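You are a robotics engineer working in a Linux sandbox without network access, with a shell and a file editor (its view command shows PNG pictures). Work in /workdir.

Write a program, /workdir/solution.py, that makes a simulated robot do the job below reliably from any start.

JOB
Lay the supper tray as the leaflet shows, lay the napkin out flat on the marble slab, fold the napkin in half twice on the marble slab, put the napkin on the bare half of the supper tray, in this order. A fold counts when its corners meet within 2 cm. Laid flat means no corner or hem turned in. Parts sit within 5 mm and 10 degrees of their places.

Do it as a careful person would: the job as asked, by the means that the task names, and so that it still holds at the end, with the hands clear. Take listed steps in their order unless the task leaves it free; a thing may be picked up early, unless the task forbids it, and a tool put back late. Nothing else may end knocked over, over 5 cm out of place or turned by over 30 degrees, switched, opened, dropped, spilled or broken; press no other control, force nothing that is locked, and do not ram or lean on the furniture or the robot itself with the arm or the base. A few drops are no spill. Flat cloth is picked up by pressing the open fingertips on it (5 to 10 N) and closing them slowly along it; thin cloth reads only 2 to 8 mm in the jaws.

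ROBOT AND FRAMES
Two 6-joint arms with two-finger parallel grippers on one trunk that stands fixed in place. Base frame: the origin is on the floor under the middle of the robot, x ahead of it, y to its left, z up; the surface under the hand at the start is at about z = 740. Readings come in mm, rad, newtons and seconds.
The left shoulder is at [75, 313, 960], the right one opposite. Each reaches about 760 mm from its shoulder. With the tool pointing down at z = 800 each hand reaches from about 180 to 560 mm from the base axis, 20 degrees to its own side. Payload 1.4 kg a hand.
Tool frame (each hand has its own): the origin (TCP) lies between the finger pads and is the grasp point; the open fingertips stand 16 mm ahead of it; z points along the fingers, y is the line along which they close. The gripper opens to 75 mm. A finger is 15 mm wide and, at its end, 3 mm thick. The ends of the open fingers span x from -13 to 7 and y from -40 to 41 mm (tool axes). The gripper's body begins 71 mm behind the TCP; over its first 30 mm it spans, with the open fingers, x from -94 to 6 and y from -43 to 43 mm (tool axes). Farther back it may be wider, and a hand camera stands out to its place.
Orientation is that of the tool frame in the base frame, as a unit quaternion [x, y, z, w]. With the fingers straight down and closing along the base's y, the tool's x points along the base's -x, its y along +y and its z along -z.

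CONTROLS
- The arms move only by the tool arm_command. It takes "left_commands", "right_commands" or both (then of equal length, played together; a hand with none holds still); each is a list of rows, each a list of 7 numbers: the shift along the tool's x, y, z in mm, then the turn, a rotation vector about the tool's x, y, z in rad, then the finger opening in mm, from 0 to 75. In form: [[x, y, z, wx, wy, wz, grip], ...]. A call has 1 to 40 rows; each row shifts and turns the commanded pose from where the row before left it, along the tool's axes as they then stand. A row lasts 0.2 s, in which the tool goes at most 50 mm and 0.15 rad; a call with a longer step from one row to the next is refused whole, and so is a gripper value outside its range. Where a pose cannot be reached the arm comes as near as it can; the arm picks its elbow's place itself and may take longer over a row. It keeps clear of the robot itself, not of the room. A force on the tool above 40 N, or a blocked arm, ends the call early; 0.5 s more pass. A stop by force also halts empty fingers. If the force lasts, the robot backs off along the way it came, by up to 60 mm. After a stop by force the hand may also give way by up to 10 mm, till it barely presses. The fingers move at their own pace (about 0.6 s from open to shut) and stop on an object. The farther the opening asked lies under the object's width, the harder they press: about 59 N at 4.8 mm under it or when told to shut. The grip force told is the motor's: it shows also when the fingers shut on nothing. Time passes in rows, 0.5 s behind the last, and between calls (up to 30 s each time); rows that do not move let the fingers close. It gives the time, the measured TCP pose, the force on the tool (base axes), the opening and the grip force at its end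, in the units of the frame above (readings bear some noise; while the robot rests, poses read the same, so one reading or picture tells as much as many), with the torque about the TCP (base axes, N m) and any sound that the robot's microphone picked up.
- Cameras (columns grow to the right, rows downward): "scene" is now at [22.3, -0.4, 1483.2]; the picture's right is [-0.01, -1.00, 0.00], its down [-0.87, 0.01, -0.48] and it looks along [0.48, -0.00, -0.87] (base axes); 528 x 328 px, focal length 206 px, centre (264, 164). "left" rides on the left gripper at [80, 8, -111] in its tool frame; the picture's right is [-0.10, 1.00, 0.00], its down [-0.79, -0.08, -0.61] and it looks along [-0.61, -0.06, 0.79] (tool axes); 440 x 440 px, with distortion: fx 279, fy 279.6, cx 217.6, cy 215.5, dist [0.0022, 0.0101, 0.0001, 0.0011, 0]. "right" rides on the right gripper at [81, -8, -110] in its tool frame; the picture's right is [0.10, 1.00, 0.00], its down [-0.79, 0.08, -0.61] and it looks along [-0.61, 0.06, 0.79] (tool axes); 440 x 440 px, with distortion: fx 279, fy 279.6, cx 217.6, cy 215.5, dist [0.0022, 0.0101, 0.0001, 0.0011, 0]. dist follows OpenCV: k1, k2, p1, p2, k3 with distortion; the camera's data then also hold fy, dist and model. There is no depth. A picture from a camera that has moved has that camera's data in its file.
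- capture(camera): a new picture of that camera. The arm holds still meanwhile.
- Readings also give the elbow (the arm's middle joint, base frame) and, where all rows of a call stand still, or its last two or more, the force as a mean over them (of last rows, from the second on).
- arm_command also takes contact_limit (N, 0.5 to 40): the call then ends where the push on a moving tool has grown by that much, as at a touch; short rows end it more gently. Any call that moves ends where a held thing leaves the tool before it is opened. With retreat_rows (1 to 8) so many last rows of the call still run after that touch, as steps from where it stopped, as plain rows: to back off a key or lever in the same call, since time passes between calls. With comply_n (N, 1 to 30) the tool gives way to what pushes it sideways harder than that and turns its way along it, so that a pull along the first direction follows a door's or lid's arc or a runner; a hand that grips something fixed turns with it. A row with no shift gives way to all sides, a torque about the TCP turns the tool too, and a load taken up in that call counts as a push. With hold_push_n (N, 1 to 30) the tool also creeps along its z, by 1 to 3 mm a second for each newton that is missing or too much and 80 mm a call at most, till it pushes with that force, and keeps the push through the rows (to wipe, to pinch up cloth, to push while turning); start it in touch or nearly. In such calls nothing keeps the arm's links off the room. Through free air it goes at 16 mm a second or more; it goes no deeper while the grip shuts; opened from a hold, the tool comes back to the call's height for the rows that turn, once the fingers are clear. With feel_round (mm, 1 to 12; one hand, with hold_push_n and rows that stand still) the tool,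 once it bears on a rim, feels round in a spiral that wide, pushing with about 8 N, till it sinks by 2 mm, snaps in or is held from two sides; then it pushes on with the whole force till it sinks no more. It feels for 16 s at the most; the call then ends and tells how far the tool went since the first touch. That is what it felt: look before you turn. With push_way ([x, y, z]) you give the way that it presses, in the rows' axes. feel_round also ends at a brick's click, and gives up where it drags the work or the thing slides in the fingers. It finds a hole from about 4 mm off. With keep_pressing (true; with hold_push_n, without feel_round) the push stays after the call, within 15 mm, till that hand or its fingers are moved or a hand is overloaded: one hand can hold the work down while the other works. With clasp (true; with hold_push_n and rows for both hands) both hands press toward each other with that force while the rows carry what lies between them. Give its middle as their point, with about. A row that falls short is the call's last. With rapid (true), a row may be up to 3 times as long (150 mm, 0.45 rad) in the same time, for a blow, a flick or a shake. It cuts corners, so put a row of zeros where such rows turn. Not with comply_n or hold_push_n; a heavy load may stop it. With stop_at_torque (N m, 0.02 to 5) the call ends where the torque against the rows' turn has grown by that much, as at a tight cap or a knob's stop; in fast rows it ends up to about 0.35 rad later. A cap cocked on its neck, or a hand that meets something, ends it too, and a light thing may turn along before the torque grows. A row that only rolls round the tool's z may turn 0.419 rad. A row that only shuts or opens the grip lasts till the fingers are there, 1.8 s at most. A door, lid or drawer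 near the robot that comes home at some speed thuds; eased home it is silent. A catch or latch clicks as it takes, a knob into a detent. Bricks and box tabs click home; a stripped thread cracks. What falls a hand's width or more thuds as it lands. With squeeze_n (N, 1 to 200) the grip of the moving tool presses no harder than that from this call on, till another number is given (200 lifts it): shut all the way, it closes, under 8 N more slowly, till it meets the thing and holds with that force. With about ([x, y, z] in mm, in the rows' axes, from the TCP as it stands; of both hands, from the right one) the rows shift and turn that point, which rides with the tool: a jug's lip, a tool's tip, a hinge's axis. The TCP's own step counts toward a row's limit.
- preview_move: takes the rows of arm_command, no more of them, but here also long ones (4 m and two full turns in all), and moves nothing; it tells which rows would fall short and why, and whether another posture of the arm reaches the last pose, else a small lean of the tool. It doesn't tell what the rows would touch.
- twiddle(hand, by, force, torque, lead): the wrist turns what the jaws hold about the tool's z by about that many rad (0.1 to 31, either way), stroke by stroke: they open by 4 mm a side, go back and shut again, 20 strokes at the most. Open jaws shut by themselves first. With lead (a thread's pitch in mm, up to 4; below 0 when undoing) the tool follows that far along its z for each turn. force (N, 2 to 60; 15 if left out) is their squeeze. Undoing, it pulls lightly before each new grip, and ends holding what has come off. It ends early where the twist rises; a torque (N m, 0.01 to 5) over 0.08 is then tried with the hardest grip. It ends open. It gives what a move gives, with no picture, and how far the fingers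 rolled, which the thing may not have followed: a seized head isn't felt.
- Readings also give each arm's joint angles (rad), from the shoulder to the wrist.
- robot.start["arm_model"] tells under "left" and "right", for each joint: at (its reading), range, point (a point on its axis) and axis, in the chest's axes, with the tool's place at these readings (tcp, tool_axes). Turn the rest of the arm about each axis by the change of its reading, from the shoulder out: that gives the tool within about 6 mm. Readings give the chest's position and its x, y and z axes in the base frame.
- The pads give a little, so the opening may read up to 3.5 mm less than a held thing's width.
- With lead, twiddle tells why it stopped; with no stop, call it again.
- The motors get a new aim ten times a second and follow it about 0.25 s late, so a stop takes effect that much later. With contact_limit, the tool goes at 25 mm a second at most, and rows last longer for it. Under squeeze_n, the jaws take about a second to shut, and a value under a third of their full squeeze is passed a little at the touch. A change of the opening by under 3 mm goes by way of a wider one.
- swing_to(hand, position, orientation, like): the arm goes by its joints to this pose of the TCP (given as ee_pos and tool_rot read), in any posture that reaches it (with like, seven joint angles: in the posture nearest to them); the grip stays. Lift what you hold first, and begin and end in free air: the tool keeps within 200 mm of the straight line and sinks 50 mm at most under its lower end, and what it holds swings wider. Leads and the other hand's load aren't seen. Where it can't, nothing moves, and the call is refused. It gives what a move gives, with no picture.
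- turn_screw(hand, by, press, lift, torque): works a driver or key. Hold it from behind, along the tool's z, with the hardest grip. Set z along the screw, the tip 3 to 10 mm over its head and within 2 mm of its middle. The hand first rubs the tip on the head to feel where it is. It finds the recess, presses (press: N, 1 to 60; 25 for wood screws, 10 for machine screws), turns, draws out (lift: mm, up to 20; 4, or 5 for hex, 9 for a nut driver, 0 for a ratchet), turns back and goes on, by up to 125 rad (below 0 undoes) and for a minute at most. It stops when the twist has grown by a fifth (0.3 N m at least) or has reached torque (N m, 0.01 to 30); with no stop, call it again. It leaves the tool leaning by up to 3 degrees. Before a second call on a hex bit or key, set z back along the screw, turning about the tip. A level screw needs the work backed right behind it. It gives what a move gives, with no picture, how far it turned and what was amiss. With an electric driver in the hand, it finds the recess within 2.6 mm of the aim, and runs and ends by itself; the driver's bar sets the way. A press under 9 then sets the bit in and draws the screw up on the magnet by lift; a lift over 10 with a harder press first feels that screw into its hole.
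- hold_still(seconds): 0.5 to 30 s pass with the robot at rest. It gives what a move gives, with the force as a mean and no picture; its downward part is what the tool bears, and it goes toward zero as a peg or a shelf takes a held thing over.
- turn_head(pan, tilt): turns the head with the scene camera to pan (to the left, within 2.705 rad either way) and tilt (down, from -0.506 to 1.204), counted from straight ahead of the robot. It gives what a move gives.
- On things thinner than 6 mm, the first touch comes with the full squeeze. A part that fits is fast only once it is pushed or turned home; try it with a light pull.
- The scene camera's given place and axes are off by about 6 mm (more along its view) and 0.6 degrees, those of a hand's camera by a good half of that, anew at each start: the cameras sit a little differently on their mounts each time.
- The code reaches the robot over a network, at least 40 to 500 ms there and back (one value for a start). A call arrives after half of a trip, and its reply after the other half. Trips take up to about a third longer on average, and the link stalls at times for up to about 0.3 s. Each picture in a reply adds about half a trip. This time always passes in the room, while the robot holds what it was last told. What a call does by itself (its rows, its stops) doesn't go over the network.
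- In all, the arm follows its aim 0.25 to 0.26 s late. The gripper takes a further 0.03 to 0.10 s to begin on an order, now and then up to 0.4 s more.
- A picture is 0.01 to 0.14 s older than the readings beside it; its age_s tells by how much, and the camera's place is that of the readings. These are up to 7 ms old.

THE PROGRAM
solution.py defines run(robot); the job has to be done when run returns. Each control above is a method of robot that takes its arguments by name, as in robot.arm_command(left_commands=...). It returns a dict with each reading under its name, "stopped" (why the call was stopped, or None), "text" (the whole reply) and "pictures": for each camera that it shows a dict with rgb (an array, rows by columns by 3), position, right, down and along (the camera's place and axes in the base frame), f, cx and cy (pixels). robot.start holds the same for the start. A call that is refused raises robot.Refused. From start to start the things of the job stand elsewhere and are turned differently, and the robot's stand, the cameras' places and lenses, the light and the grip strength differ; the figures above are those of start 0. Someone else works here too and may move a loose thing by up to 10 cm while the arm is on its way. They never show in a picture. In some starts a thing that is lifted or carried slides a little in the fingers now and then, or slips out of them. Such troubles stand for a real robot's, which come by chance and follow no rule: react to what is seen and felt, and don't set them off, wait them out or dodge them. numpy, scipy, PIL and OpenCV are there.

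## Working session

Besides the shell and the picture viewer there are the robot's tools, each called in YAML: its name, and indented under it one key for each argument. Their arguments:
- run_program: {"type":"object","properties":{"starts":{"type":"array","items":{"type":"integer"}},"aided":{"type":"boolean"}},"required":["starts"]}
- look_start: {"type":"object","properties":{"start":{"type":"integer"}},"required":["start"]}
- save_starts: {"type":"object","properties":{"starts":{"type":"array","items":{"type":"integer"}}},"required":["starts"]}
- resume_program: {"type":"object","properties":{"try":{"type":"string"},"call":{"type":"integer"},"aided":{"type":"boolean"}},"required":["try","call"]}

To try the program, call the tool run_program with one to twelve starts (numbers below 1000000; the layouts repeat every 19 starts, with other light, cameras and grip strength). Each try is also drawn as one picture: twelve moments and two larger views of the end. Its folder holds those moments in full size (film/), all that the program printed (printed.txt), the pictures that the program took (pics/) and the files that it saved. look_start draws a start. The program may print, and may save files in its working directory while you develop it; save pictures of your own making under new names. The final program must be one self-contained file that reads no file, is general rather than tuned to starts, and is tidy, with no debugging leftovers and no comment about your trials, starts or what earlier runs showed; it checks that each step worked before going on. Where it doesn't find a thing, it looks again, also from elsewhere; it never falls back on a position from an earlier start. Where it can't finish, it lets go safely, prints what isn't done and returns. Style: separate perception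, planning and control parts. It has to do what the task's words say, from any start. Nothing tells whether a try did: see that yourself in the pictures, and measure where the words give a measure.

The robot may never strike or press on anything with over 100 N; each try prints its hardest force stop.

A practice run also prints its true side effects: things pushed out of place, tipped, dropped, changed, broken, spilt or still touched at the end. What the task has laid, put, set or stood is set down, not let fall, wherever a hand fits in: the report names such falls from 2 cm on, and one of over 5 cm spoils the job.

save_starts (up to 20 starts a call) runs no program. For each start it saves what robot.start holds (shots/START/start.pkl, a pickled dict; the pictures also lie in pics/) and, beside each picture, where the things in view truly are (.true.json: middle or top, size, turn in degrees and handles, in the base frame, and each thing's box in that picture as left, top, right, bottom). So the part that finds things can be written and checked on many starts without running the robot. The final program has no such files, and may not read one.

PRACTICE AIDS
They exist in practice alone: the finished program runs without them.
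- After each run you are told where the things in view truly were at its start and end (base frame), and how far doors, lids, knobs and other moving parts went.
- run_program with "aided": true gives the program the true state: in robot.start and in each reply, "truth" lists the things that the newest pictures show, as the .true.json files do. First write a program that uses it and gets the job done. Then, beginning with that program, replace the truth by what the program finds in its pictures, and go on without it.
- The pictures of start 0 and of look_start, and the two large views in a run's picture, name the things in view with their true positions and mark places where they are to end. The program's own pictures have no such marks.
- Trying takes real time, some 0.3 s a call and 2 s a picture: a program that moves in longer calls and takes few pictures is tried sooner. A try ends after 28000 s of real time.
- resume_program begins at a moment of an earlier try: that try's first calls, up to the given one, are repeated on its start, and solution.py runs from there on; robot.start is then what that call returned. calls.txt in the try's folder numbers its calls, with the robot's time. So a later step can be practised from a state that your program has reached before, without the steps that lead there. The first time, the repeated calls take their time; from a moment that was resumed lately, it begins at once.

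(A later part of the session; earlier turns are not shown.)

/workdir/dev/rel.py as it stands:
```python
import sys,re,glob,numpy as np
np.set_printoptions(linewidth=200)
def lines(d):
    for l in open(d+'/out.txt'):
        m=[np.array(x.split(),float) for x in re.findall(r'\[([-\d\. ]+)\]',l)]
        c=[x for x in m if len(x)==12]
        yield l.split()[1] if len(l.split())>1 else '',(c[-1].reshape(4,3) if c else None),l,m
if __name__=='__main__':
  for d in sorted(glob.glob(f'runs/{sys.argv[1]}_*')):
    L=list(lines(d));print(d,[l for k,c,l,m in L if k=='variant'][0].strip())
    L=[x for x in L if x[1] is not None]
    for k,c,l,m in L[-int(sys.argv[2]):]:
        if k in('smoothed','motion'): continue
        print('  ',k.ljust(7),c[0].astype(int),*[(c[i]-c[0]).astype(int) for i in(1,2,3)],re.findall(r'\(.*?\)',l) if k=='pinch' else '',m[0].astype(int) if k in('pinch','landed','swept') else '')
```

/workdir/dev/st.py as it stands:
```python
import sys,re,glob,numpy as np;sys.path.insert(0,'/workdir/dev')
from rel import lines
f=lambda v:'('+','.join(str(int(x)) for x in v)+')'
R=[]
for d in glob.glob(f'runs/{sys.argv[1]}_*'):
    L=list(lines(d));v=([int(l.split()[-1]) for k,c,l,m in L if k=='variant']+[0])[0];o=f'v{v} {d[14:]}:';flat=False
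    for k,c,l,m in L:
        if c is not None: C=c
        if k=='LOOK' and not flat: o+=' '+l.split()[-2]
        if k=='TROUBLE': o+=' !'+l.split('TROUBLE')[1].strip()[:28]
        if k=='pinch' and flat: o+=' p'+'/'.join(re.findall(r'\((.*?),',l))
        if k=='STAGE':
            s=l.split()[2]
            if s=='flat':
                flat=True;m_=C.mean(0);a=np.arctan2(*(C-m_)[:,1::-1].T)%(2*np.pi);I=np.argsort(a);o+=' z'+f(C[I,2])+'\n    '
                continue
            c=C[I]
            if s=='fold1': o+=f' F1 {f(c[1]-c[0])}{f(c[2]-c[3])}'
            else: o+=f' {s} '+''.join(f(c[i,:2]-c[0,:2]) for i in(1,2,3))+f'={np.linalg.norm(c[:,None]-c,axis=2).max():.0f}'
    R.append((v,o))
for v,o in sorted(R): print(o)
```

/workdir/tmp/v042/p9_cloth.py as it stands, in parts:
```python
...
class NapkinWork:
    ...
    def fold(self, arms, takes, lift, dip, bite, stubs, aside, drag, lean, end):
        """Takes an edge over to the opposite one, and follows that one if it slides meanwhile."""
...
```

```bash
cd /workdir && python3 dev/st.py 042; python3 dev/f1.py 042 1; python3 dev/f1.py 042 2; cd dev; python3 sv.py 042 fold2,ironed 110 110 1.3 6
```

```text
v0 125: !a hand was stopped [None, No 0.32 0.42 0.96 0.89 0.9 0.9 z(2,12,18,11)
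     !the fingers closed on nothin !the fingers closed on nothin !the fingers closed on nothin p1.8/0.7 F1 (19,-22,9)(-209,113,9) p1.8 fold2 (17,-13)(-151,-127)(13,-41)=204 ironed (21,-5)(-140,-120)(15,-13)=198 !the fingers closed on nothin
v1 118: !an arm was stopped on its wa !the cup slipped [None, None] !a hand was stopped [None, No !the bottle slipped [None, No !the bottle has been moved [N !a straight move is out of re 0.32 0.4 0.88 0.95 0.95 z(8,16,8,17)
     p1.6/2.0 F1 (1,10,0)(18,10,0) p3.1 fold2 (1,9)(0,9)(-21,9)=27 ironed (1,9)(0,11)(-13,14)=23 p3.0 tray (0,7)(0,7)(-10,8)=16
v2 114: 0.32 0.4 0.93 0.97 0.96 z(1,17,1,22)
     !a hand was stopped ['stopped p1.6/1.6 F1 (-18,12,0)(4,5,-2) p2.3 fold2 (-18,10)(-1,9)(-22,-70)=89 ironed (-19,10)(7,-15)(-39,-71)=87 p2.7 tray (-19,3)(4,-18)(-31,-87)=97
v3 132: 0.32 0.44 0.96 0.98 z(7,16,1,10)
     p1.9/1.5 F1 (-10,0,-2)(-5,-3,-2) p2.5 fold2 (-11,1)(-11,-1)(-8,-2)=20 ironed (-10,-1)(-7,4)(-6,2)=11 p7.1 tray (-10,1)(-9,-2)(-9,-16)=19
v4 130: 0.32 0.48 0.89 0.95 0.94 z(1,16,1,12)
     p1.6/1.9 F1 (-9,14,0)(13,10,7) p1.9 fold2 (-9,10)(-28,9)(-34,-3)=36 ironed (-9,9)(-21,9)(-23,1)=23 p1.9 tray (-9,10)(-20,11)(-19,-1)=23
v5 129: 0.32 0.48 0.88 0.88 0.88 0.96 0.96 z(3,2,1,20)
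     p1.7/1.7 F1 (-7,13,0)(9,8,10) p2.3 fold2 (-9,12)(-11,12)(-16,-7)=23 ironed (-9,11)(-6,13)(-9,-7)=21 p2.3 tray (-9,10)(-7,10)(-5,-8)=19
v6 126: !the shaker doesn't go into i 0.32 0.41 !the napkin slipped, or a han 0.61 0.94 0.96 z(8,11,1,23)
     p1.9/1.9 F1 (-3,3,1)(-1,6,7) p3.5 fold2 (-2,3)(-3,6)(-1,2)=7 ironed (-2,3)(-2,6)(1,3)=6 p8.3 tray (-2,1)(-2,2)(2,-10)=13
v7 119: 0.32 0.42 0.92 0.97 0.97 z(4,12,16,16)
     p1.7/1.3 F1 (-2,6,0)(0,10,-5) p2.3 fold2 (-2,5)(2,4)(-9,3)=15 ironed (-3,4)(6,4)(-3,2)=11 p2.5 tray (-3,1)(6,0)(-1,-12)=14
v8 115: 0.32 0.41 0.94 0.94 0.96 z(12,13,7,15)
     p1.7/1.6 F1 (-13,8,-4)(1,0,3) p2.0 fold2 (-14,7)(-3,8)(3,-3)=20 ironed (-15,8)(-3,8)(8,-3)=25 p2.4 tray (-14,6)(1,4)(8,-6)=25
v9 120: 0.32 0.48 0.81 0.95 z(1,15,6,9)
     p1.7/2.0 F1 (-5,10,0)(30,18,4) p2.6 fold2 (-7,10)(6,-10)(-29,-1)=41 ironed (-7,12)(12,-13)(-17,9)=38 p3.0 tray (-7,12)(15,-8)(-13,3)=32
v10 123: 0.32 0.44 0.94 0.94 z(11,17,7,13)
     p1.6/8.1 F1 (9,-9,-6)(2,-6,4) p2.2 fold2 (11,-11)(15,-2)(-56,-77)=104 ironed (10,-11)(14,-1)(-65,-81)=113 p3.8 tray (9,-14)(12,-10)(-58,-97)=113
v0 125L 1.8,89,0 p(-1,4,2) w(1,-22) w(2,-21) w(0,-21) tip(-7,-24,2) l(-10,-18,3) o(4,-15,6) r(-5,-10,5)b(1,-1) s(20,-21,9)
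v1 118L 1.6,93,-5 p(0,5,20) w(-4,4) w(-3,5) w(-4,6) tip(-30,4,12) l(-30,6,32) o(0,10,1) r(0,10,1)b(0,2) s(1,10,0)
v2 114L 1.6,-85,0 p(-4,17,19) w(-1,7) w(-1,4) w(-1,6) tip(-30,-2,14) l(-35,15,32) o(-14,13,0) r(-14,12,0)b(0,3) s(-19,11,0)
v3 132L 1.9,92,0 p(-1,10,17) w(3,0) w(4,1) w(3,3) tip(-24,-1,8) l(-22,6,24) o(-3,2,-1) r(-3,2,-1)b(1,1) s(-10,0,-2)
v4 130L 1.6,91,-5 p(2,17,15) w(2,1) w(0,3) w(-2,3) tip(-26,3,20) l(-25,18,34) o(-6,17,0) r(-6,17,0)b(0,1) s(-9,14,0)
v5 129L 1.7,87,0 p(2,12,16) w(0,7) w(-1,8) w(-1,12) tip(-30,1,15) l(-29,7,31) o(-5,11,0) r(-6,11,0)b(1,0) s(-9,12,0)
v6 126L 1.9,84,0 p(-3,13,17) w(1,-1) w(-1,2) w(1,5) tip(-22,2,10) l(-23,11,26) o(0,3,2) r(0,3,2)b(1,0) s(-3,3,1)
v7 119L 1.7,87,-5 p(-6,19,15) w(0,-1) w(-1,1) w(-1,0) tip(-16,-15,13) l(-24,5,28) o(-2,6,0) r(-2,6,0)b(0,1) s(-3,6,0)
v8 115L 1.7,88,0 p(-1,16,16) w(-1,0) w(-1,1) w(-2,2) tip(-26,0,5) l(-27,14,20) o(-7,11,-3) r(-7,11,-3)b(1,2) s(-13,8,-4)
v9 120L 1.7,86,-5 p(5,7,12) w(0,0) w(-1,3) w(0,4) tip(-31,5,15) l(-26,10,27) o(-9,-3,27) r(-19,-4,34)b(0,0) s(-6,9,0)
v10 123L 1.6,91,0 p(-3,-6,17) w(0,0) w(0,1) w(2,2) tip(-15,2,4) l(-16,-7,21) o(-17,-16,25) r(-19,-15,26)b(0,-1) s(10,-8,-6)
v0 125R 0.7,89,5 p(12,-14,0) w(-4,-26) w(-3,-22) w(-7,-19) tip(-15,-16,6) l(-216,98,7) o(-217,99,8) r(-217,99,8)b(0,0) s(-213,106,9)
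v1 118R 2.0,92,5 p(2,-13,0) w(-6,1) w(0,4) w(0,3) tip(-32,15,1) l(-30,4,0) o(-8,8,9) r(-9,7,7)b(1,-2) s(18,10,0)
v2 114R 1.6,90,5 p(2,-7,13) w(0,-2) w(1,-1) w(2,0) tip(-18,1,-4) l(-17,-8,7) o(3,3,0) r(3,3,-2)b(5,-5) s(4,5,-2)
v3 132R 1.5,92,5 p(2,-13,0) w(-2,-11) w(1,-6) w(3,-7) tip(-30,15,4) l(-32,3,1) o(-25,-1,0) r(-10,-4,-8)b(-1,-1) s(-5,-3,-2)
v4 130R 1.9,93,0 p(2,-8,3) w(-5,0) w(-4,-1) w(-5,-1) tip(-25,15,9) l(-25,6,11) o(2,12,9) r(1,12,8)b(1,-1) s(13,10,7)
v5 129R 1.7,86,4 p(3,-7,2) w(-3,3) w(2,4) w(0,2) tip(-31,3,-8) l(-28,-2,-9) o(-11,9,6) r(-11,9,6)b(3,-5) s(8,9,10)
v6 126R 1.9,85,4 p(2,-2,0) w(-9,-3) w(-3,-2) w(-12,12) tip(-23,13,1) l(-21,12,1) o(-5,12,8) r(-5,12,8)b(0,1) s(-2,6,7)
v7 119R 1.3,84,5 p(-9,1,1) w(-5,0) w(-5,-1) w(-6,0) tip(-25,-2,-1) l(-27,15,-10) o(0,5,-10) r(1,7,-10)b(1,-3) s(-1,10,-5)
v8 115R 1.6,87,5 p(1,-16,12) w(-4,-5) w(-2,-2) w(-1,2) tip(-25,6,4) l(-27,-8,15) o(-3,-5,1) r(-2,-5,1)b(1,-1) s(1,0,3)
v9 120R 2.0,84,0 p(6,-6,6) w(-3,-4) w(-2,-1) w(-1,-1) tip(-36,19,8) l(-32,12,13) o(-28,17,2) r(-29,17,3)b(0,0) s(27,22,4)
v10 123R 8.1,83,9 p(-6,-13,14) w(2,2) w(2,0) w(1,-1) tip(-22,-2,1) l(-28,-18,9) o(-11,-17,-2) r(-8,-14,0)b(4,-2) s(2,-6,4)
v0 125L 1.8,-25,0 p(45,-31,4) w(1,-2) w(3,-5) w(0,-4) tip(-26,-40,15) l(11,-28,14)(-134,-141,1) o(18,-39,24) r(18,-39,24)(-135,-144,-2)b(0,0) s(16,-11,-17)(-125,-136,-20)
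v1 118L 3.1,-2,0 p(42,-19,14) w(1,-1) w(2,2) w(0,6) tip(-73,-27,17) l(-20,-40,41)(1,-30,40) o(-22,6,15) r(-22,6,15)(-1,9,9)b(0,0) s(-15,12,12)(-2,11,6)
v2 114L 2.3,-2,0 p(57,-7,-7) w(2,-5) w(2,-5) w(2,-5) tip(-56,-41,17) l(-11,-64,38)(0,-10,42) o(-13,-72,36) r(-13,-72,36)(-2,9,2)b(-1,0) s(-30,-75,26)(9,-14,23)
v3 132L 2.5,7,0 p(58,-26,5) w(-2,21) w(-1,0) w(-1,3) tip(-72,-28,12) l(-8,-42,29)(-11,-41,24) o(-8,-2,15) r(-8,-2,15)(-11,-1,17)b(0,0) s(-6,2,7)(-7,4,8)
v4 130L 1.9,2,0 p(30,-21,-4) w(-1,-2) w(-2,1) w(-4,3) tip(-77,-40,17) l(-52,-43,42)(-19,-25,37) o(-35,-7,16) r(-34,-6,12)(-29,7,1)b(0,0) s(-23,-1,4)(-22,7,0)
v5 129L 2.3,-5,0 p(48,3,18) w(-1,-1) w(1,-1) w(-1,-3) tip(-59,-50,20) l(-22,-31,46)(-36,-6,52) o(-13,-12,14) r(-14,-10,11)(-13,9,0)b(0,0) s(-7,-9,5)(-9,11,0)
v6 126L 3.5,-5,0 p(68,-20,11) w(0,-4) w(0,-1) w(0,4) tip(-72,-25,18) l(-6,-38,50)(-2,-25,45) o(-1,2,5) r(-1,2,5)(-4,6,0)b(0,0) s(1,3,1)(-3,6,0)
v7 119L 2.3,-6,0 p(53,19,23) w(-1,-2) w(-2,2) w(10,4) tip(-63,-39,17) l(-16,-1,26)(-3,-1,34) o(-12,2,6) r(-9,2,5)(2,4,14)b(0,0) s(-3,2,4)(6,5,7)
v8 115L 2.0,1,0 p(57,-17,-4) w(0,-3) w(-1,0) w(3,3) tip(-71,-32,12) l(-17,-39,45)(-7,0,22) o(1,-3,0) r(3,-3,-1)(-4,8,0)b(0,1) s(8,-2,0)(-4,8,0)
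v9 120L 2.6,-4,0 p(36,-17,5) w(1,-5) w(0,-1) w(-1,4) tip(-68,-26,19) l(-29,-32,34)(6,-9,0) o(-28,-7,20) r(-28,-7,20)(8,-9,0)b(0,0) s(-18,5,12)(14,-10,0)
v10 123L 2.2,-1,0 p(47,-15,-3) w(1,-4) w(2,-3) w(3,-3) tip(-54,-38,9) l(-41,-73,32)(11,-46,28) o(-47,-83,18) r(-47,-83,18)(15,0,10)b(0,2) s(-55,-88,13)(14,1,-2)
```

View /workdir/tmp/a.png

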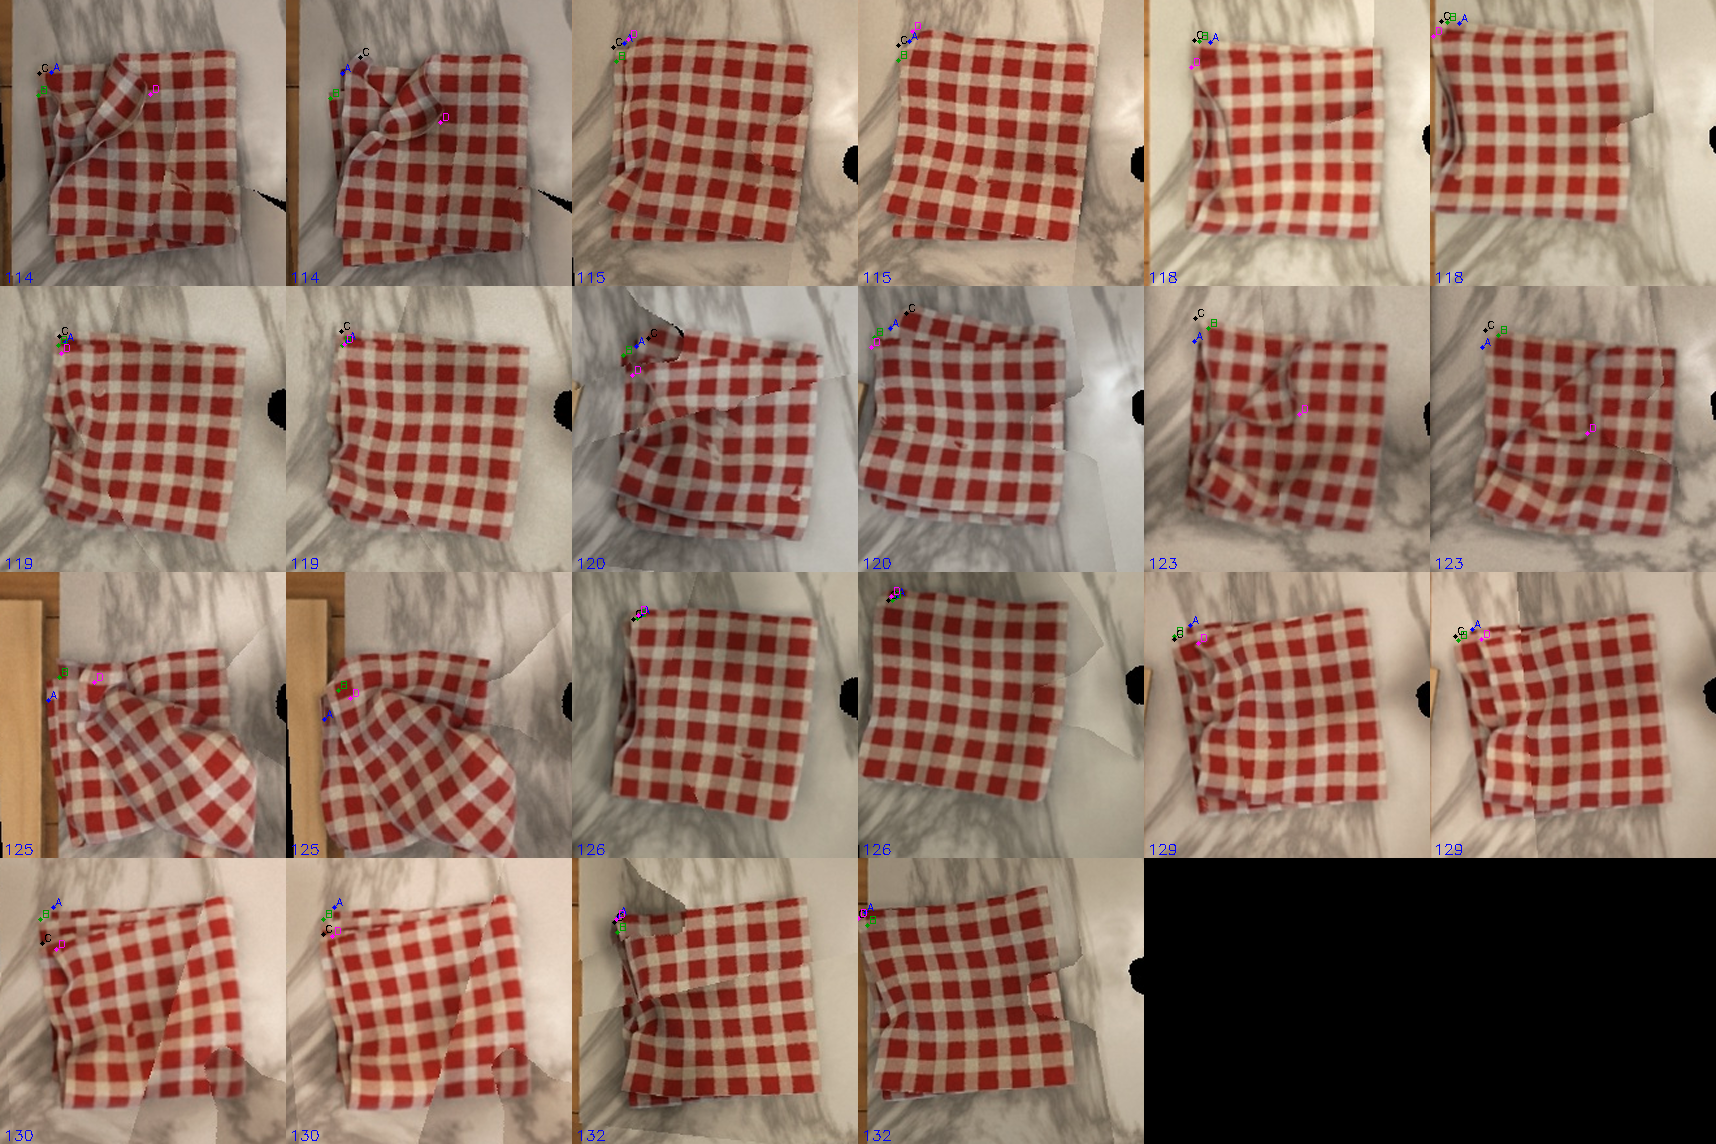

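```bash
cd /workdir && cat dev/wp.py dev/vw.py dev/cache.py dev/rel.py dev/lg.py; cd dev; python3 wp.py 4 440 1 2 042_start118 042_start120 042_start126 042_start114 042_start130 042_start123
```

```text
# wp.py cols size fold k RUN.. : k-th watch picture(s) of that fold
import sys;sys.path.insert(0,'/workdir/dev')
from lg import *
from rel import lines
def watches(run):
    W={1:[],2:[]};f=0
    for k,c,l,m in lines('/workdir/runs/'+run):
        if k=='STAGE': f={'flat':1,'fold1':2}.get(l.split()[2],0)
        if k=='watch' and f: W[f].append(int(l.split()[0]))
    return W
if __name__=='__main__':
  cols,size,fold=map(int,sys.argv[1:4]);ks=[int(k) for k in sys.argv[4].split(',')];out=[]
  for run in sys.argv[5:]:
    c=[l for l in load(run) if not l[0].startswith('note')]
    for k in ks:
      e=watches(run)[fold][k]
      for i in range(e-2+fold,e+1):
        p=cv2.resize(list(c[i][2]['pictures'].values())[0]['rgb'],(size,size),interpolation=cv2.INTER_AREA);cv2.putText(p,run[9:]+':'+str(i),(3,14),0,.5,(0,255,0));out.append(p)
  while len(out)%cols: out.append(out[0]*0)
  cv2.imwrite('/workdir/tmp/a.png',np.vstack([np.hstack(out[i:i+cols]) for i in range(0,len(out),cols)])[...,::-1])
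# offline: calibrated Views of a run
import sys,pickle,importlib,types;sys.path.insert(0,'/workdir/dev')
from lg import *
import glob,os
S=types.ModuleType('S')
exec(compile(''.join(open(f).read() for f in sorted(glob.glob('/workdir/dev/p[0-9]*.py'))),'S','exec'),S.__dict__)
S.P=lambda *a:print(*a,end=' ')
def views(run,base=None):
    L=load(run);B=load(base) if base else L
    M={s:S.ArmModel(B[0][2],s) for s in('left','right')};er=[kw for n,kw,r in B if n=='note:models'][-1]
    old=len(er['left']['errors'])<22
    for s in M: M[s].errors=M[s].errors if old else er[s]['errors']
    V={};i=-1;T={}
    for n,kw,r in L:
        if n.startswith('note'): continue
        i+=1;T={**T,**{t['name']:t for t in r.get('truth') or []}}
        if n=='capture' and kw['camera']!='scene':
            s=kw['camera'];v=V[i]=S.View(r['pictures'][s],M[s],np.array(last[s+'_joint angles'])[S.JOINTS],last[s+'_opening']);v.truth=T
        elif 'left_joint angles' in r: last=r
    for s in M: M[s].white=S.find_white([V[k] for k in V if k<=37 and V[k].model.side==s])
    cf=f'/workdir/tmp/e_{run}.pkl'
    if old and os.path.exists(cf):
        for s,e in pickle.load(open(cf,'rb')).items(): M[s].errors=e
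        for w in V.values(): w.locate()
    elif old:
        W=[V[k] for k in V if k<=37];cal=S.Calibration(M.values())
        for w in W: cal.add(w)
        for m in M.values(): cal.tips[m.side]=S.find_fingertips([w for w in W if w.model is m and w.opening>70])
        cal.solve();tb=S.Table(W);cal.decks=[tb.board,S.Box(tb.tray.middle-[0,0,7],[160,105,4],tb.tray.axes)];cal.solve((2,1.2,.8,.6,.6,.6))
        for w in V.values(): w.locate()
        pickle.dump({s:M[s].errors for s in M},open(cf,'wb'))
    return V
def top(im): return np.ascontiguousarray(im[::-1,::-1])
def save(ims,cols,name='a'):
    ims=[np.dstack([i]*3) if i.ndim==2 else i for i in ims];h=max(i.shape[0] for i in ims);w=max(i.shape[1] for i in ims)
    ims=[np.pad(i,((0,h-i.shape[0]),(0,w-i.shape[1]),(0,0))) for i in ims]
    while len(ims)%cols: ims.append(ims[0]*0)
    cv2.imwrite(f'/workdir/tmp/{name}.png',np.uint8(np.vstack([np.hstack(ims[i:i+cols]) for i in range(0,len(ims),cols)]))[...,::-1])
def looks(run):
    """(call, views, middle, true corners) of each overview; cached"""
    L=load(run);V=views(run);i=-1;out=[]
    for n,kw,r in L:
        if not n.startswith('note'): i+=1
        if n=='note:napkin':
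            vs=[V[k] for k in sorted(V) if k<=i][-kw['count']:];out.append((i,vs,out[-1][2] if kw['slab'] is None else kw['slab'],np.array(vs[-1].truth['napkin']['own_corners']),vs[-1].truth['napkin']['lies_open']))
    return out
# cached overview mosaics: (run, call, stage, Napkin-like data, true corners, open)
import sys;sys.path.insert(0,'/workdir/dev')
from vw import *
class FarTray:
    def distance(s,p): return np.full(p.shape[:-1],99.)
def overviews(run):
    f=f'/workdir/tmp/o_{run}.pkl'
    if not os.path.exists(f):
        out=[]
        for i,vs,m,C,o in looks(run):
            g=S.Grid(m-260,m+260);pts=g.points(m[2]+3);red,seen=S.mosaic(vs,pts,lambda v:v.redness);rgb=np.uint8(S.mosaic(vs,pts,lambda v:v.rgb)[0])
            out.append(dict(run=run,call=i,m=m,C=C,open=o,red=np.float16(red),seen=seen,rgb=cv2.imencode('.jpg',rgb)[1],tray=np.array(vs[-1].truth['supper tray']['centre']),eye=[v.place for v in vs]))
        pickle.dump(out,open(f,'wb'))
    O=pickle.load(open(f,'rb'));st={int(l.split()[0]):l.split()[2] for l in open(f'/workdir/runs/{run}/out.txt') if ' STAGE ' in l}
    for o in O: o['stage']=st.get(o['call'],'')
    return O
def napkin(o):
    keep=S.mosaic;S.mosaic=lambda *a:(np.float32(o['red']),o['seen'])
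    try: return S.Napkin([],o['m'],S.Box(o['tray'],[170,115,11]))
    finally: S.mosaic=keep
def runs(*ns): return [d.split('/')[-1] for n in ns for d in sorted(glob.glob(f'/workdir/runs/{n}_*'))]
if __name__=='__main__':
    for r in runs(*sys.argv[1:]): overviews(r)
import sys,re,glob,numpy as np
np.set_printoptions(linewidth=200)
def lines(d):
    for l in open(d+'/out.txt'):
        m=[np.array(x.split(),float) for x in re.findall(r'\[([-\d\. ]+)\]',l)]
        c=[x for x in m if len(x)==12]
        yield l.split()[1] if len(l.split())>1 else '',(c[-1].reshape(4,3) if c else None),l,m
if __name__=='__main__':
  for d in sorted(glob.glob(f'runs/{sys.argv[1]}_*')):
    L=list(lines(d));print(d,[l for k,c,l,m in L if k=='variant'][0].strip())
    L=[x for x in L if x[1] is not None]
    for k,c,l,m in L[-int(sys.argv[2]):]:
        if k in('smoothed','motion'): continue
        print('  ',k.ljust(7),c[0].astype(int),*[(c[i]-c[0]).astype(int) for i in(1,2,3)],re.findall(r'\(.*?\)',l) if k=='pinch' else '',m[0].astype(int) if k in('pinch','landed','swept') else '')
import pickle,cv2,numpy as np
np.set_printoptions(precision=2,suppress=True,linewidth=170)
def load(run):
    L=pickle.load(open(f'/workdir/runs/{run}/log.pkl','rb'))
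    for n,kw,r in L:
        for p in r.get('pictures',{}).values(): p['rgb']=cv2.imdecode(p['rgb'],1)
    return L
```

View /workdir/tmp/a.png

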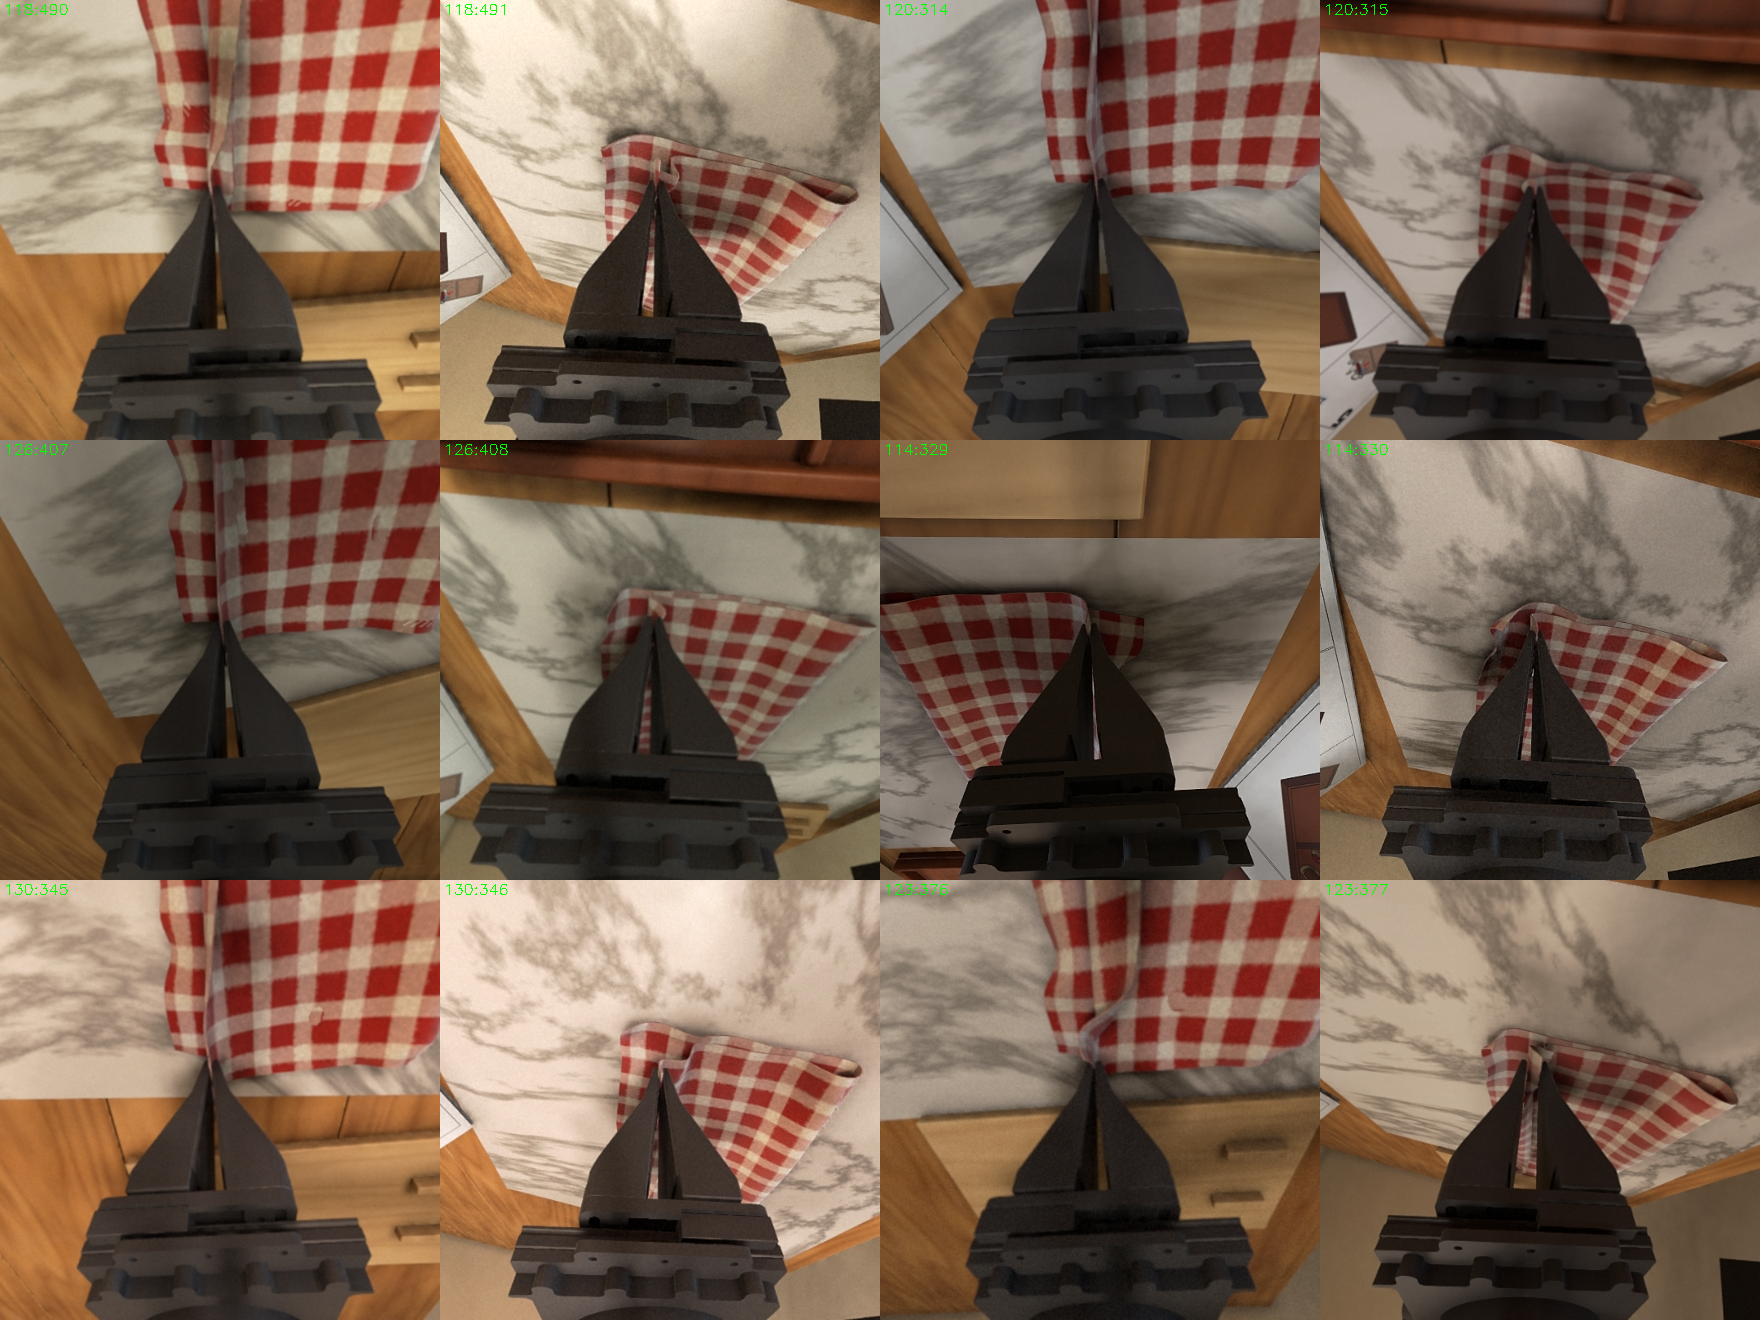

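```bash
cd /workdir && grep -l PRESS -r dev tmp --include=*.py; grep -h STAGE runs/*/out.txt | awk '{print $3}' | sort | uniq -c; grep -l -i "STAGE.*\(press\|creas\)" runs/*/out.txt; ls runs/042_start126 runs | head -60; cat dev/x_f2.py; grep -n PRESS dev/*.py
```

```text
dev/p5_clothplan.py
tmp/v042/p5_clothplan.py
tmp/p9_033.py
     12 
      8 creased
     10 end
     66 flat
    105 fold1
     61 fold2
     54 ironed
     57 tray
runs/033_start40/out.txt
runs/033_start45/out.txt
runs/033_start46/out.txt
runs/033_start51/out.txt
runs/033_start52/out.txt
runs/033_start55/out.txt
runs/033_start70/out.txt
runs/033_start71/out.txt
runs:
002_start1
003_start0
004_start0
004_start11
004_start12
004_start6
006_start11
006_start15
007_start10
007_start14
008_start10
008_start3
009_start10
009_start3
010_start10
010_start3
011_start10
011_start4
011_start9
012_start10
012_start13
012_start14
012_start17
012_start27
012_start29
012_start32
012_start36
012_start7
012_start8
013_start10
014_start10
015_start10
016_start10
017_start10
017_start13
017_start17
017_start27
017_start29
017_start32
017_start7
017_start8
018_start17
019_start17
020_start17
021_start17
022_start10
023_start10
023_start13
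023_start14
023_start17
023_start2
023_start21
023_start22
023_start27
023_start29
023_start3
023_start7
023_start8
024_start10

def run(robot):
    n=ticket();H,W=setup(robot,'036_start136');P('variant',n)
    W.V=dict(dict(dip2=2,bite2=36,lean=1.1,z=18,stub=31,inset=72),**[{},dict(bite2=28),dict(dip2=.5),dict(lean=.5),dict(bite2=22),dict(lean=.8),dict(inset=55),dict(inset=88)][n])
    W.folded=at_height(truth()['napkin']['centre'],740)
    W.look(W.folded,(95,165));P('STAGE fold1')
    W.fold_leftward()
    m=W.folded;W.look(m,(95,95));P('STAGE fold2')
    p,i=W.napkin.hem_point(2,3,25);o=unit(-i+.6*np.cross(UP,i));W.stroke(p-52*o/(o@-i)+2*UP,o)
dev/p5_clothplan.py:15:PRESS = np.array([[0, 12, 0, 66], [0, 0, 0, 66.0]])
```

```bash
cd /workdir && python3 dev/st.py 033; grep -n -B12 -A12 PRESS tmp/p9_033.py; grep -h -B3 -A3 creased runs/033_start4[05]/out.txt
```

```text
v0 70: 0.32 0.42 0.94 0.95 z(1,1,5,1)
     p2.0/1.9 F1 (-19,-18,16)(-3,1,16) F1 (-20,-20,15)(-2,1,17) p2.4 fold2 (-22,-23)(-54,-10)(-109,-88)=141 creased (-22,-22)(-54,-9)(-111,-84)=139 p1.9 tray (-17,-21)(-39,-4)(-81,-122)=147
v1 40: 0.32 0.38 0.96 0.96 z(1,1,7,1)
     p1.8/1.7 F1 (-5,-10,11)(-8,-1,0) F1 (-6,-9,11)(-7,0,1) p2.5 fold2 (-7,-12)(9,6)(-46,-71)=100 creased (-8,-13)(9,6)(-44,-67)=97 p2.0 tray (-13,-13)(1,5)(-52,-44)=82
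v2 46: 0.32 0.44 0.88 0.96 0.96 z(8,18,2,15)
     p1.8/1.9 F1 (-13,17,-4)(3,8,13) F1 (-17,16,-5)(2,6,11) p2.5 fold2 (-15,16)(-20,13)(-17,-5)=24 creased (-15,16)(-19,13)(-16,-5)=23 p3.9 tray (-16,7)(-15,4)(-15,-11)=19
v3 45: 0.32 0.48 0.85 0.93 0.94 z(12,14,7,8)
     p1.9/1.9 F1 (-15,10,1)(11,12,0) F1 (-19,13,0)(10,10,3) p2.2 fold2 (-19,13)(5,-6)(-14,-8)=31 creased (-19,13)(5,-5)(-13,-8)=30 p3.4 tray (-18,3)(-1,-10)(-24,-23)=34
v4 41: 0.32 0.4 0.95 0.96 z(1,1,9,1)
     p1.7/1.9 F1 (12,-11,4)(7,4,16) F1 (6,-14,3)(-2,-1,16) p1.7
v5 71: 0.32 0.43 0.84 0.94 0.94 z(3,15,1,14)
     p2.1/2.1 F1 (5,11,3)(51,30,-11) F1 (2,13,2)(50,30,-13) p2.1 fold2 (3,15)(-5,-10)(-45,-16)=57 creased (2,17)(-3,-9)(-43,-16)=56 p1.5 tray (5,22)(0,-6)(-43,-15)=61
v6 67: 0.32 0.42 0.86 0.96 0.96 z(6,16,3,11)
     p2.3/1.8 F1 (-1,4,0)(18,10,2) F1 (-1,4,0)(18,11,3) p2.5
v7 48: 0.32 0.45 0.95 0.94 z(1,2,13,1)
     p1.7/2.1 F1 (-9,-7,17)(-4,-5,10) F1 (-9,-7,17)(-4,-5,10) p1.9
v8 52: 0.32 0.48 0.83 0.96 0.96 z(2,14,6,9)
     p1.7/1.7 F1 (-4,10,0)(23,14,-3) F1 (-5,10,0)(19,11,-2) p2.4 fold2 (-4,9)(7,-7)(-7,-12)=27 creased (-3,9)(7,-8)(-6,-12)=27 ironed (-4,9)(7,-7)(-2,-8)=23 p3.4 tray (-2,4)(4,-12)(-3,-26)=31
v9 64: 0.32 0.4 0.94 0.93 z(1,1,6,1)
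    
v10 51: 0.32 0.46 0.94 0.93 z(1,1,3,1)
     p1.8/1.8 F1 (-15,-3,13)(-1,-2,11) F1 (-15,-3,13)(-1,-2,11) p2.4 fold2 (-15,-2)(2,5)(3,-5)=19 creased (-15,-3)(3,3)(3,-6)=19 ironed (-9,4)(4,5)(9,-5)=20 p2.1 tray (-11,-2)(-1,0)(7,-6)=19
v11 55: 0.32 0.44 0.96 0.95 z(1,1,13,1)
     p1.8/1.8 F1 (-12,-10,9)(9,7,0) F1 (-12,-9,9)(10,6,0) p3.2 fold2 (-13,-9)(-1,7)(-11,7)=24 creased (-13,-10)(-1,5)(-10,6)=24 ironed (-14,-11)(1,12)(-6,11)=28 p2.4 tray (-15,-12)(-1,8)(-5,9)=26
176-        free = NAPKIN_SIDE / 2 - STUB
177-        go(*landing(*motion), (4 - free, free - 6, 0.1), (-0.55 * free, 0.78 * free, 0.4), (-0.27 * free, 0.43 * free, 0.8))
178-        ends, forward = landing(*watch(*motion)[1])
179-        go(ends, forward, (-16, height + 12, 1), (-10, height + 2, 1), step=6)
180-        hands.let_go(arms, forward, height, 44, 10 + beyond)
181-        return ends.mean(0) - 35 * forward
182-
183-    def crease(self, start, end, distances, depth):
184-        """Presses the fold between two corners flat, which also draws its layers even."""
185-        arms = [self.hands.left]
186-        for distance in distances:
187-            point, inward = self.napkin.hem_point(start, end, distance)
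188:            self.hands.rub(arms, self.hands.plan_touches(arms, [(point + depth * inward, np.cross(UP, inward), None)], PRESS, 10), 8)
189-            self.hands.shift(arms, 45 * UP, 12)
190-
191-    def move_to_tray(self, opening, diagonal):
192-        hands, arms, frame, bare = self.hands, [self.hands.left], self.napkin.frame(), self.tray.point([-64, 0, 0])
193-        point, inward = self.napkin.hem_point(0, 1, norm(frame[1] - frame[0]) / 2)
194-        ahead, reach = way(-np.pi / 2), NAPKIN_SIDE / 4
195-        if diagonal:
196-            point, inward, ahead, reach = frame[0], unit(frame[2] - frame[0]), way(-0.75 * np.pi), 1.41 * reach
197-        wish = point + (opening / 2 - 11) * inward, inward, (bare, heading(-ahead))
198-        (start,), (held,) = hands.pinch(arms, hands.plan_touches(arms, [wish], pinch_track(opening, opening / 2, 2), 10))
199-        held = about(UP, wrap(heading(-ahead) - heading(inward))) @ held
200-        goal = at_height(bare + (reach - opening + 20) * ahead, TABLE_Z)
176 STAGE fold2
181 pressed [458 435   1 414 368  40 467 440   9 450 421  10] 0.25 780.0
186 LOOK 0.25 [155 155 139 135] [ 4  4  2 11  2  6  4  3] [458 435   1 414 368  45 467 441  10 450 422  10] 0.25 785.0
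186 STAGE creased
192 pinch [(2.0, -5, 0)] [388 326  11] [458 441   1 409 369  45 463 447   8 448 426   8] 0.23 786.0
193 landed [275 -40  20] [0] [-2.  2.  0.] [364  70   9 312  30  54 366  74  17 351  57  16] 0.23 796.0
199 swept [273 -72  19] [363  70   9 310  26  54 364  75  18 350  57  15] 0.26 794.0
--
181 STAGE fold2
185 pressed [434 408   1 415 421   3 439 402   6 421 400  12] 0.27 770.0
190 LOOK 0.26 [143 159 149 140] [ 3  1 17  1  3  5 11  6] [434 408   1 415 421   2 439 403   6 421 400  12] 0.27 767.0
190 STAGE creased
195 pinch [(3.4, -4, 0)] [353 323   9] [426 425   1 405 437   2 429 422   5 403 412   8] 0.22 782.0
196 landed [282 -76  21] [0] [0. 1. 1.] [352  31  11 334  34  12 351  21  13 327   9  15] 0.21 794.0
198 swept [ 283 -108   22] [352  32  11 334  35  12 351  22  13 328   9  16] 0.25 780.0
```

```bash
cd /workdir
for n in 035 036 037 038 039 040 041 042; do for d in runs/${n}_*; do echo -n "$d:$(grep -c watch $d/out.txt 2>/dev/null) "; done; echo; done; cat dev/p1_views.py | sed -n 1,140p; df -h /workdir | tail -1
```

```text
runs/035_start102:8 runs/035_start103:8 runs/035_start105:8 runs/035_start109:8 runs/035_start78:8 runs/035_start79:8 runs/035_start83:8 runs/035_start84:8 runs/035_start86:8 runs/035_start90:8 runs/035_start97:0 runs/035_start98:8 
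runs/036_start116:0 runs/036_start117:6 runs/036_start121:6 runs/036_start122:6 runs/036_start124:6 runs/036_start128:6 runs/036_start135:6 runs/036_start136:6 runs/036_start140:0 runs/036_start141:6 runs/036_start143:6 runs/036_start147:6 
runs/037_start136:0 
runs/038_start136:0 
runs/039_start136:0 
runs/040_start136:3 
runs/041_start136:3 
runs/042_start114:6 runs/042_start115:6 runs/042_start118:6 runs/042_start119:6 runs/042_start120:6 runs/042_start123:6 runs/042_start125:6 runs/042_start126:6 runs/042_start129:6 runs/042_start130:6 runs/042_start132:6 


# ======================================================================================
# Perception: pictures and calibration
# ======================================================================================

class Grid:
    """A level raster; rows run along x, columns along y."""

    def __init__(self, low, high, step=1.0):
        self.low, self.step = np.asarray(low, float)[:2], step
        self.shape = tuple(np.ceil((np.asarray(high)[:2] - self.low) / step).astype(int))

    def points(self, z=TABLE_Z):
        x, y = np.indices(self.shape) * self.step + self.low[:, None, None]
        return np.stack([x, y, np.full(self.shape, z)], -1)

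    def place(self, pixels):
        return np.asarray(pixels, float)[..., ::-1] * self.step + self.low

    def pixel(self, places):
        return ((np.asarray(places)[..., :2] - self.low) / self.step)[..., ::-1]


def sample(image, pixels, outside=0):
    """The image's values at pixels of any shape."""
    flat = np.asarray(pixels, np.float32).reshape(-1, 2)
    padded = np.resize(flat, (len(flat) // 512 + 1, 512, 2))
    values = cv2.remap(image, padded, None, cv2.INTER_LINEAR, borderValue=(outside,) * 4)
    return values.reshape(-1, *image.shape[2:])[:len(flat)].reshape(np.shape(pixels)[:-1] + image.shape[2:])


def disc(radius):
    return cv2.getStructuringElement(cv2.MORPH_ELLIPSE, (2 * int(radius) + 1,) * 2)


def blur(image, sigma):
    return cv2.GaussianBlur(np.asarray(image, np.float32), (0, 0), sigma)


class View:
    """A hand camera's picture and where it was taken from."""

    # warmth = log(R / B) and redness = log(R B / G^2) beside those of the marble, and the spread of each
    COLOURS = {"white": (0.04, -0.02, 0.13, 0.05), "pale": (0.44, -0.11, 0.09, 0.045), "wood": (0.77, -0.16, 0.1, 0.05),
               "tray": (0.8, 0.18, 0.14, 0.055), "brown": (1.3, 0, 0.19, 0.12), "red": (1.25, 0.9, 0.3, 0.2),
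               "gold": (1.55, -0.95, 0.35, 0.22), "blue": (-0.75, 0.05, 0.3, 0.15)}

    def __init__(self, picture, model, q, opening):
        self.rgb = np.ascontiguousarray(picture["rgb"])
        self.matrix = np.array([[picture["f"], 0, picture["cx"]],
                                [0, picture.get("fy", picture["f"]), picture["cy"]], [0, 0, 1]])
        self.dist = np.array(picture.get("dist", np.zeros(5)), float)
        self.model, self.q, self.opening = model, q, opening
        self.slack = np.zeros(6)
        self.locate()
        logs = np.log(blur(self.rgb, 0.7) + 6)
        self.warmth, self.redness = logs @ np.float32([1, 0, -1]), logs @ np.float32([1, -2, 1])

    def locate(self):
        self.tool = self.model.pose(self.q + self.slack)
        self.place, self.axes = self.model.camera(self.q + self.slack)

    def shift(self, offset):
        self.place, self.tool = self.place + offset, (self.tool[0] + offset, self.tool[1])

    def project(self, points):
        return self.pixels((np.asarray(points) - self.place) @ self.axes)

    def pixels(self, local):
        depth = np.maximum(local[..., 2], 1.0)
        x, y = local[..., 0] / depth, local[..., 1] / depth
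        k1, k2, p1, p2 = self.dist[:4]
        r2 = x * x + y * y
        near = r2 < 4
        radial = 1 + near * (k1 * r2 + k2 * r2 * r2)
        u = x * radial + near * (2 * p1 * x * y + p2 * (r2 + 2 * x * x))
        v = y * radial + near * (p1 * (r2 + 2 * y * y) + 2 * p2 * x * y)
        return np.stack([u, v], -1) * self.matrix.diagonal()[:2] + self.matrix[:2, 2]

    def local_rays(self, pixels):
        flat = cv2.undistortPoints(np.array(pixels, float).reshape(-1, 1, 2), self.matrix, self.dist)
        return np.c_[flat.reshape(-1, 2), np.ones(len(flat))].reshape(np.shape(pixels)[:-1] + (3,))

    def on_level(self, pixels, z=TABLE_Z):
        rays = self.local_rays(pixels) @ self.axes.T
        return self.place + rays * ((z - self.place[2]) / np.minimum(rays[..., 2:], -1e-3))

    @cached_property
    def shows(self):
        """For each colour, how likely each pixel is of it."""
        warmth, redness = self.warmth - self.model.white[0], self.redness - self.model.white[1]
        odds = np.float32([(1 + ((warmth - w) / dw) ** 2 / 4 + ((redness - r) / dr) ** 2 / 4) ** -3
                           for w, r, dw, dr in self.COLOURS.values()])
        shares = dict(zip(self.COLOURS, odds / odds.sum(0)))
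        lit = np.clip(blur(self.rgb[..., 1], 0.7) / 30 - 1, 0, 1)
        shares["blue"] += 0.5 * (1 - lit) * shares["white"]
        shares["white"] *= lit
        shares["glossy"] = shares["white"] + 0.6 * shares["pale"] + 0.3 * shares["wood"]     # it mirrors the wood
        shares["brown"] += shares["tray"] * np.clip(1 - 3 * cv2.blur(shares["tray"], (91, 91)), 0, 0.8)    # unless it is the tray
        return shares

    @cached_property
    def clear(self):
        return self.free(4)

    def free(self, margin=2):
        """1 where the picture shows something else than the own gripper."""
        mask = np.zeros(self.rgb.shape[:2], np.uint8)
        for hull in hand_hulls(self.opening):
            pixels = self.project(hull @ self.tool[1].T + self.tool[0])
            cv2.fillConvexPoly(mask, cv2.convexHull(np.int32(np.round(pixels))), 1)
        return 1 - cv2.dilate(mask, disc(margin))


def mosaic(views, points, layer):
    """A layer's values at the points, each from the view that sees it best, and which points are seen at all."""
    values, best = 0.0, np.zeros(points.shape[:-1])
    for view in views:
        pixels, rays = view.project(points), view.place - points
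        merit = (sample(np.float32(view.free(8)), pixels) > 0.99) * rays[..., 2] ** 2 / norm(rays) ** 3
        more = sample(layer(view), pixels)
        values = np.where((merit > best).reshape(best.shape + (1,) * (more.ndim - best.ndim)), more, values)
        best = np.maximum(best, merit)
    return values, best > 0


def find_white(views):
    """Warmth and redness that the marble has for this camera."""
    tints = np.concatenate([np.dstack([v.warmth, v.redness])[(v.clear > 0) & (v.rgb[..., 1] > 100)] for v in views])
    white = np.array([0.17, -0.03])
    for width in (0.2, 0.12, 0.08):
        white = np.median(tints[(np.abs(tints - white) < width).all(1)], 0)
    return np.float32(white)


def find_fingertips(views):
    """Pixels of the two open fingertips: the fingers stay dark while the background changes."""
    zoom = 4
    bright = np.max([blur(v.rgb[..., 0], 0.6) for v in views], 0)
/dev/vda        252G   11G   71G  13% /
```

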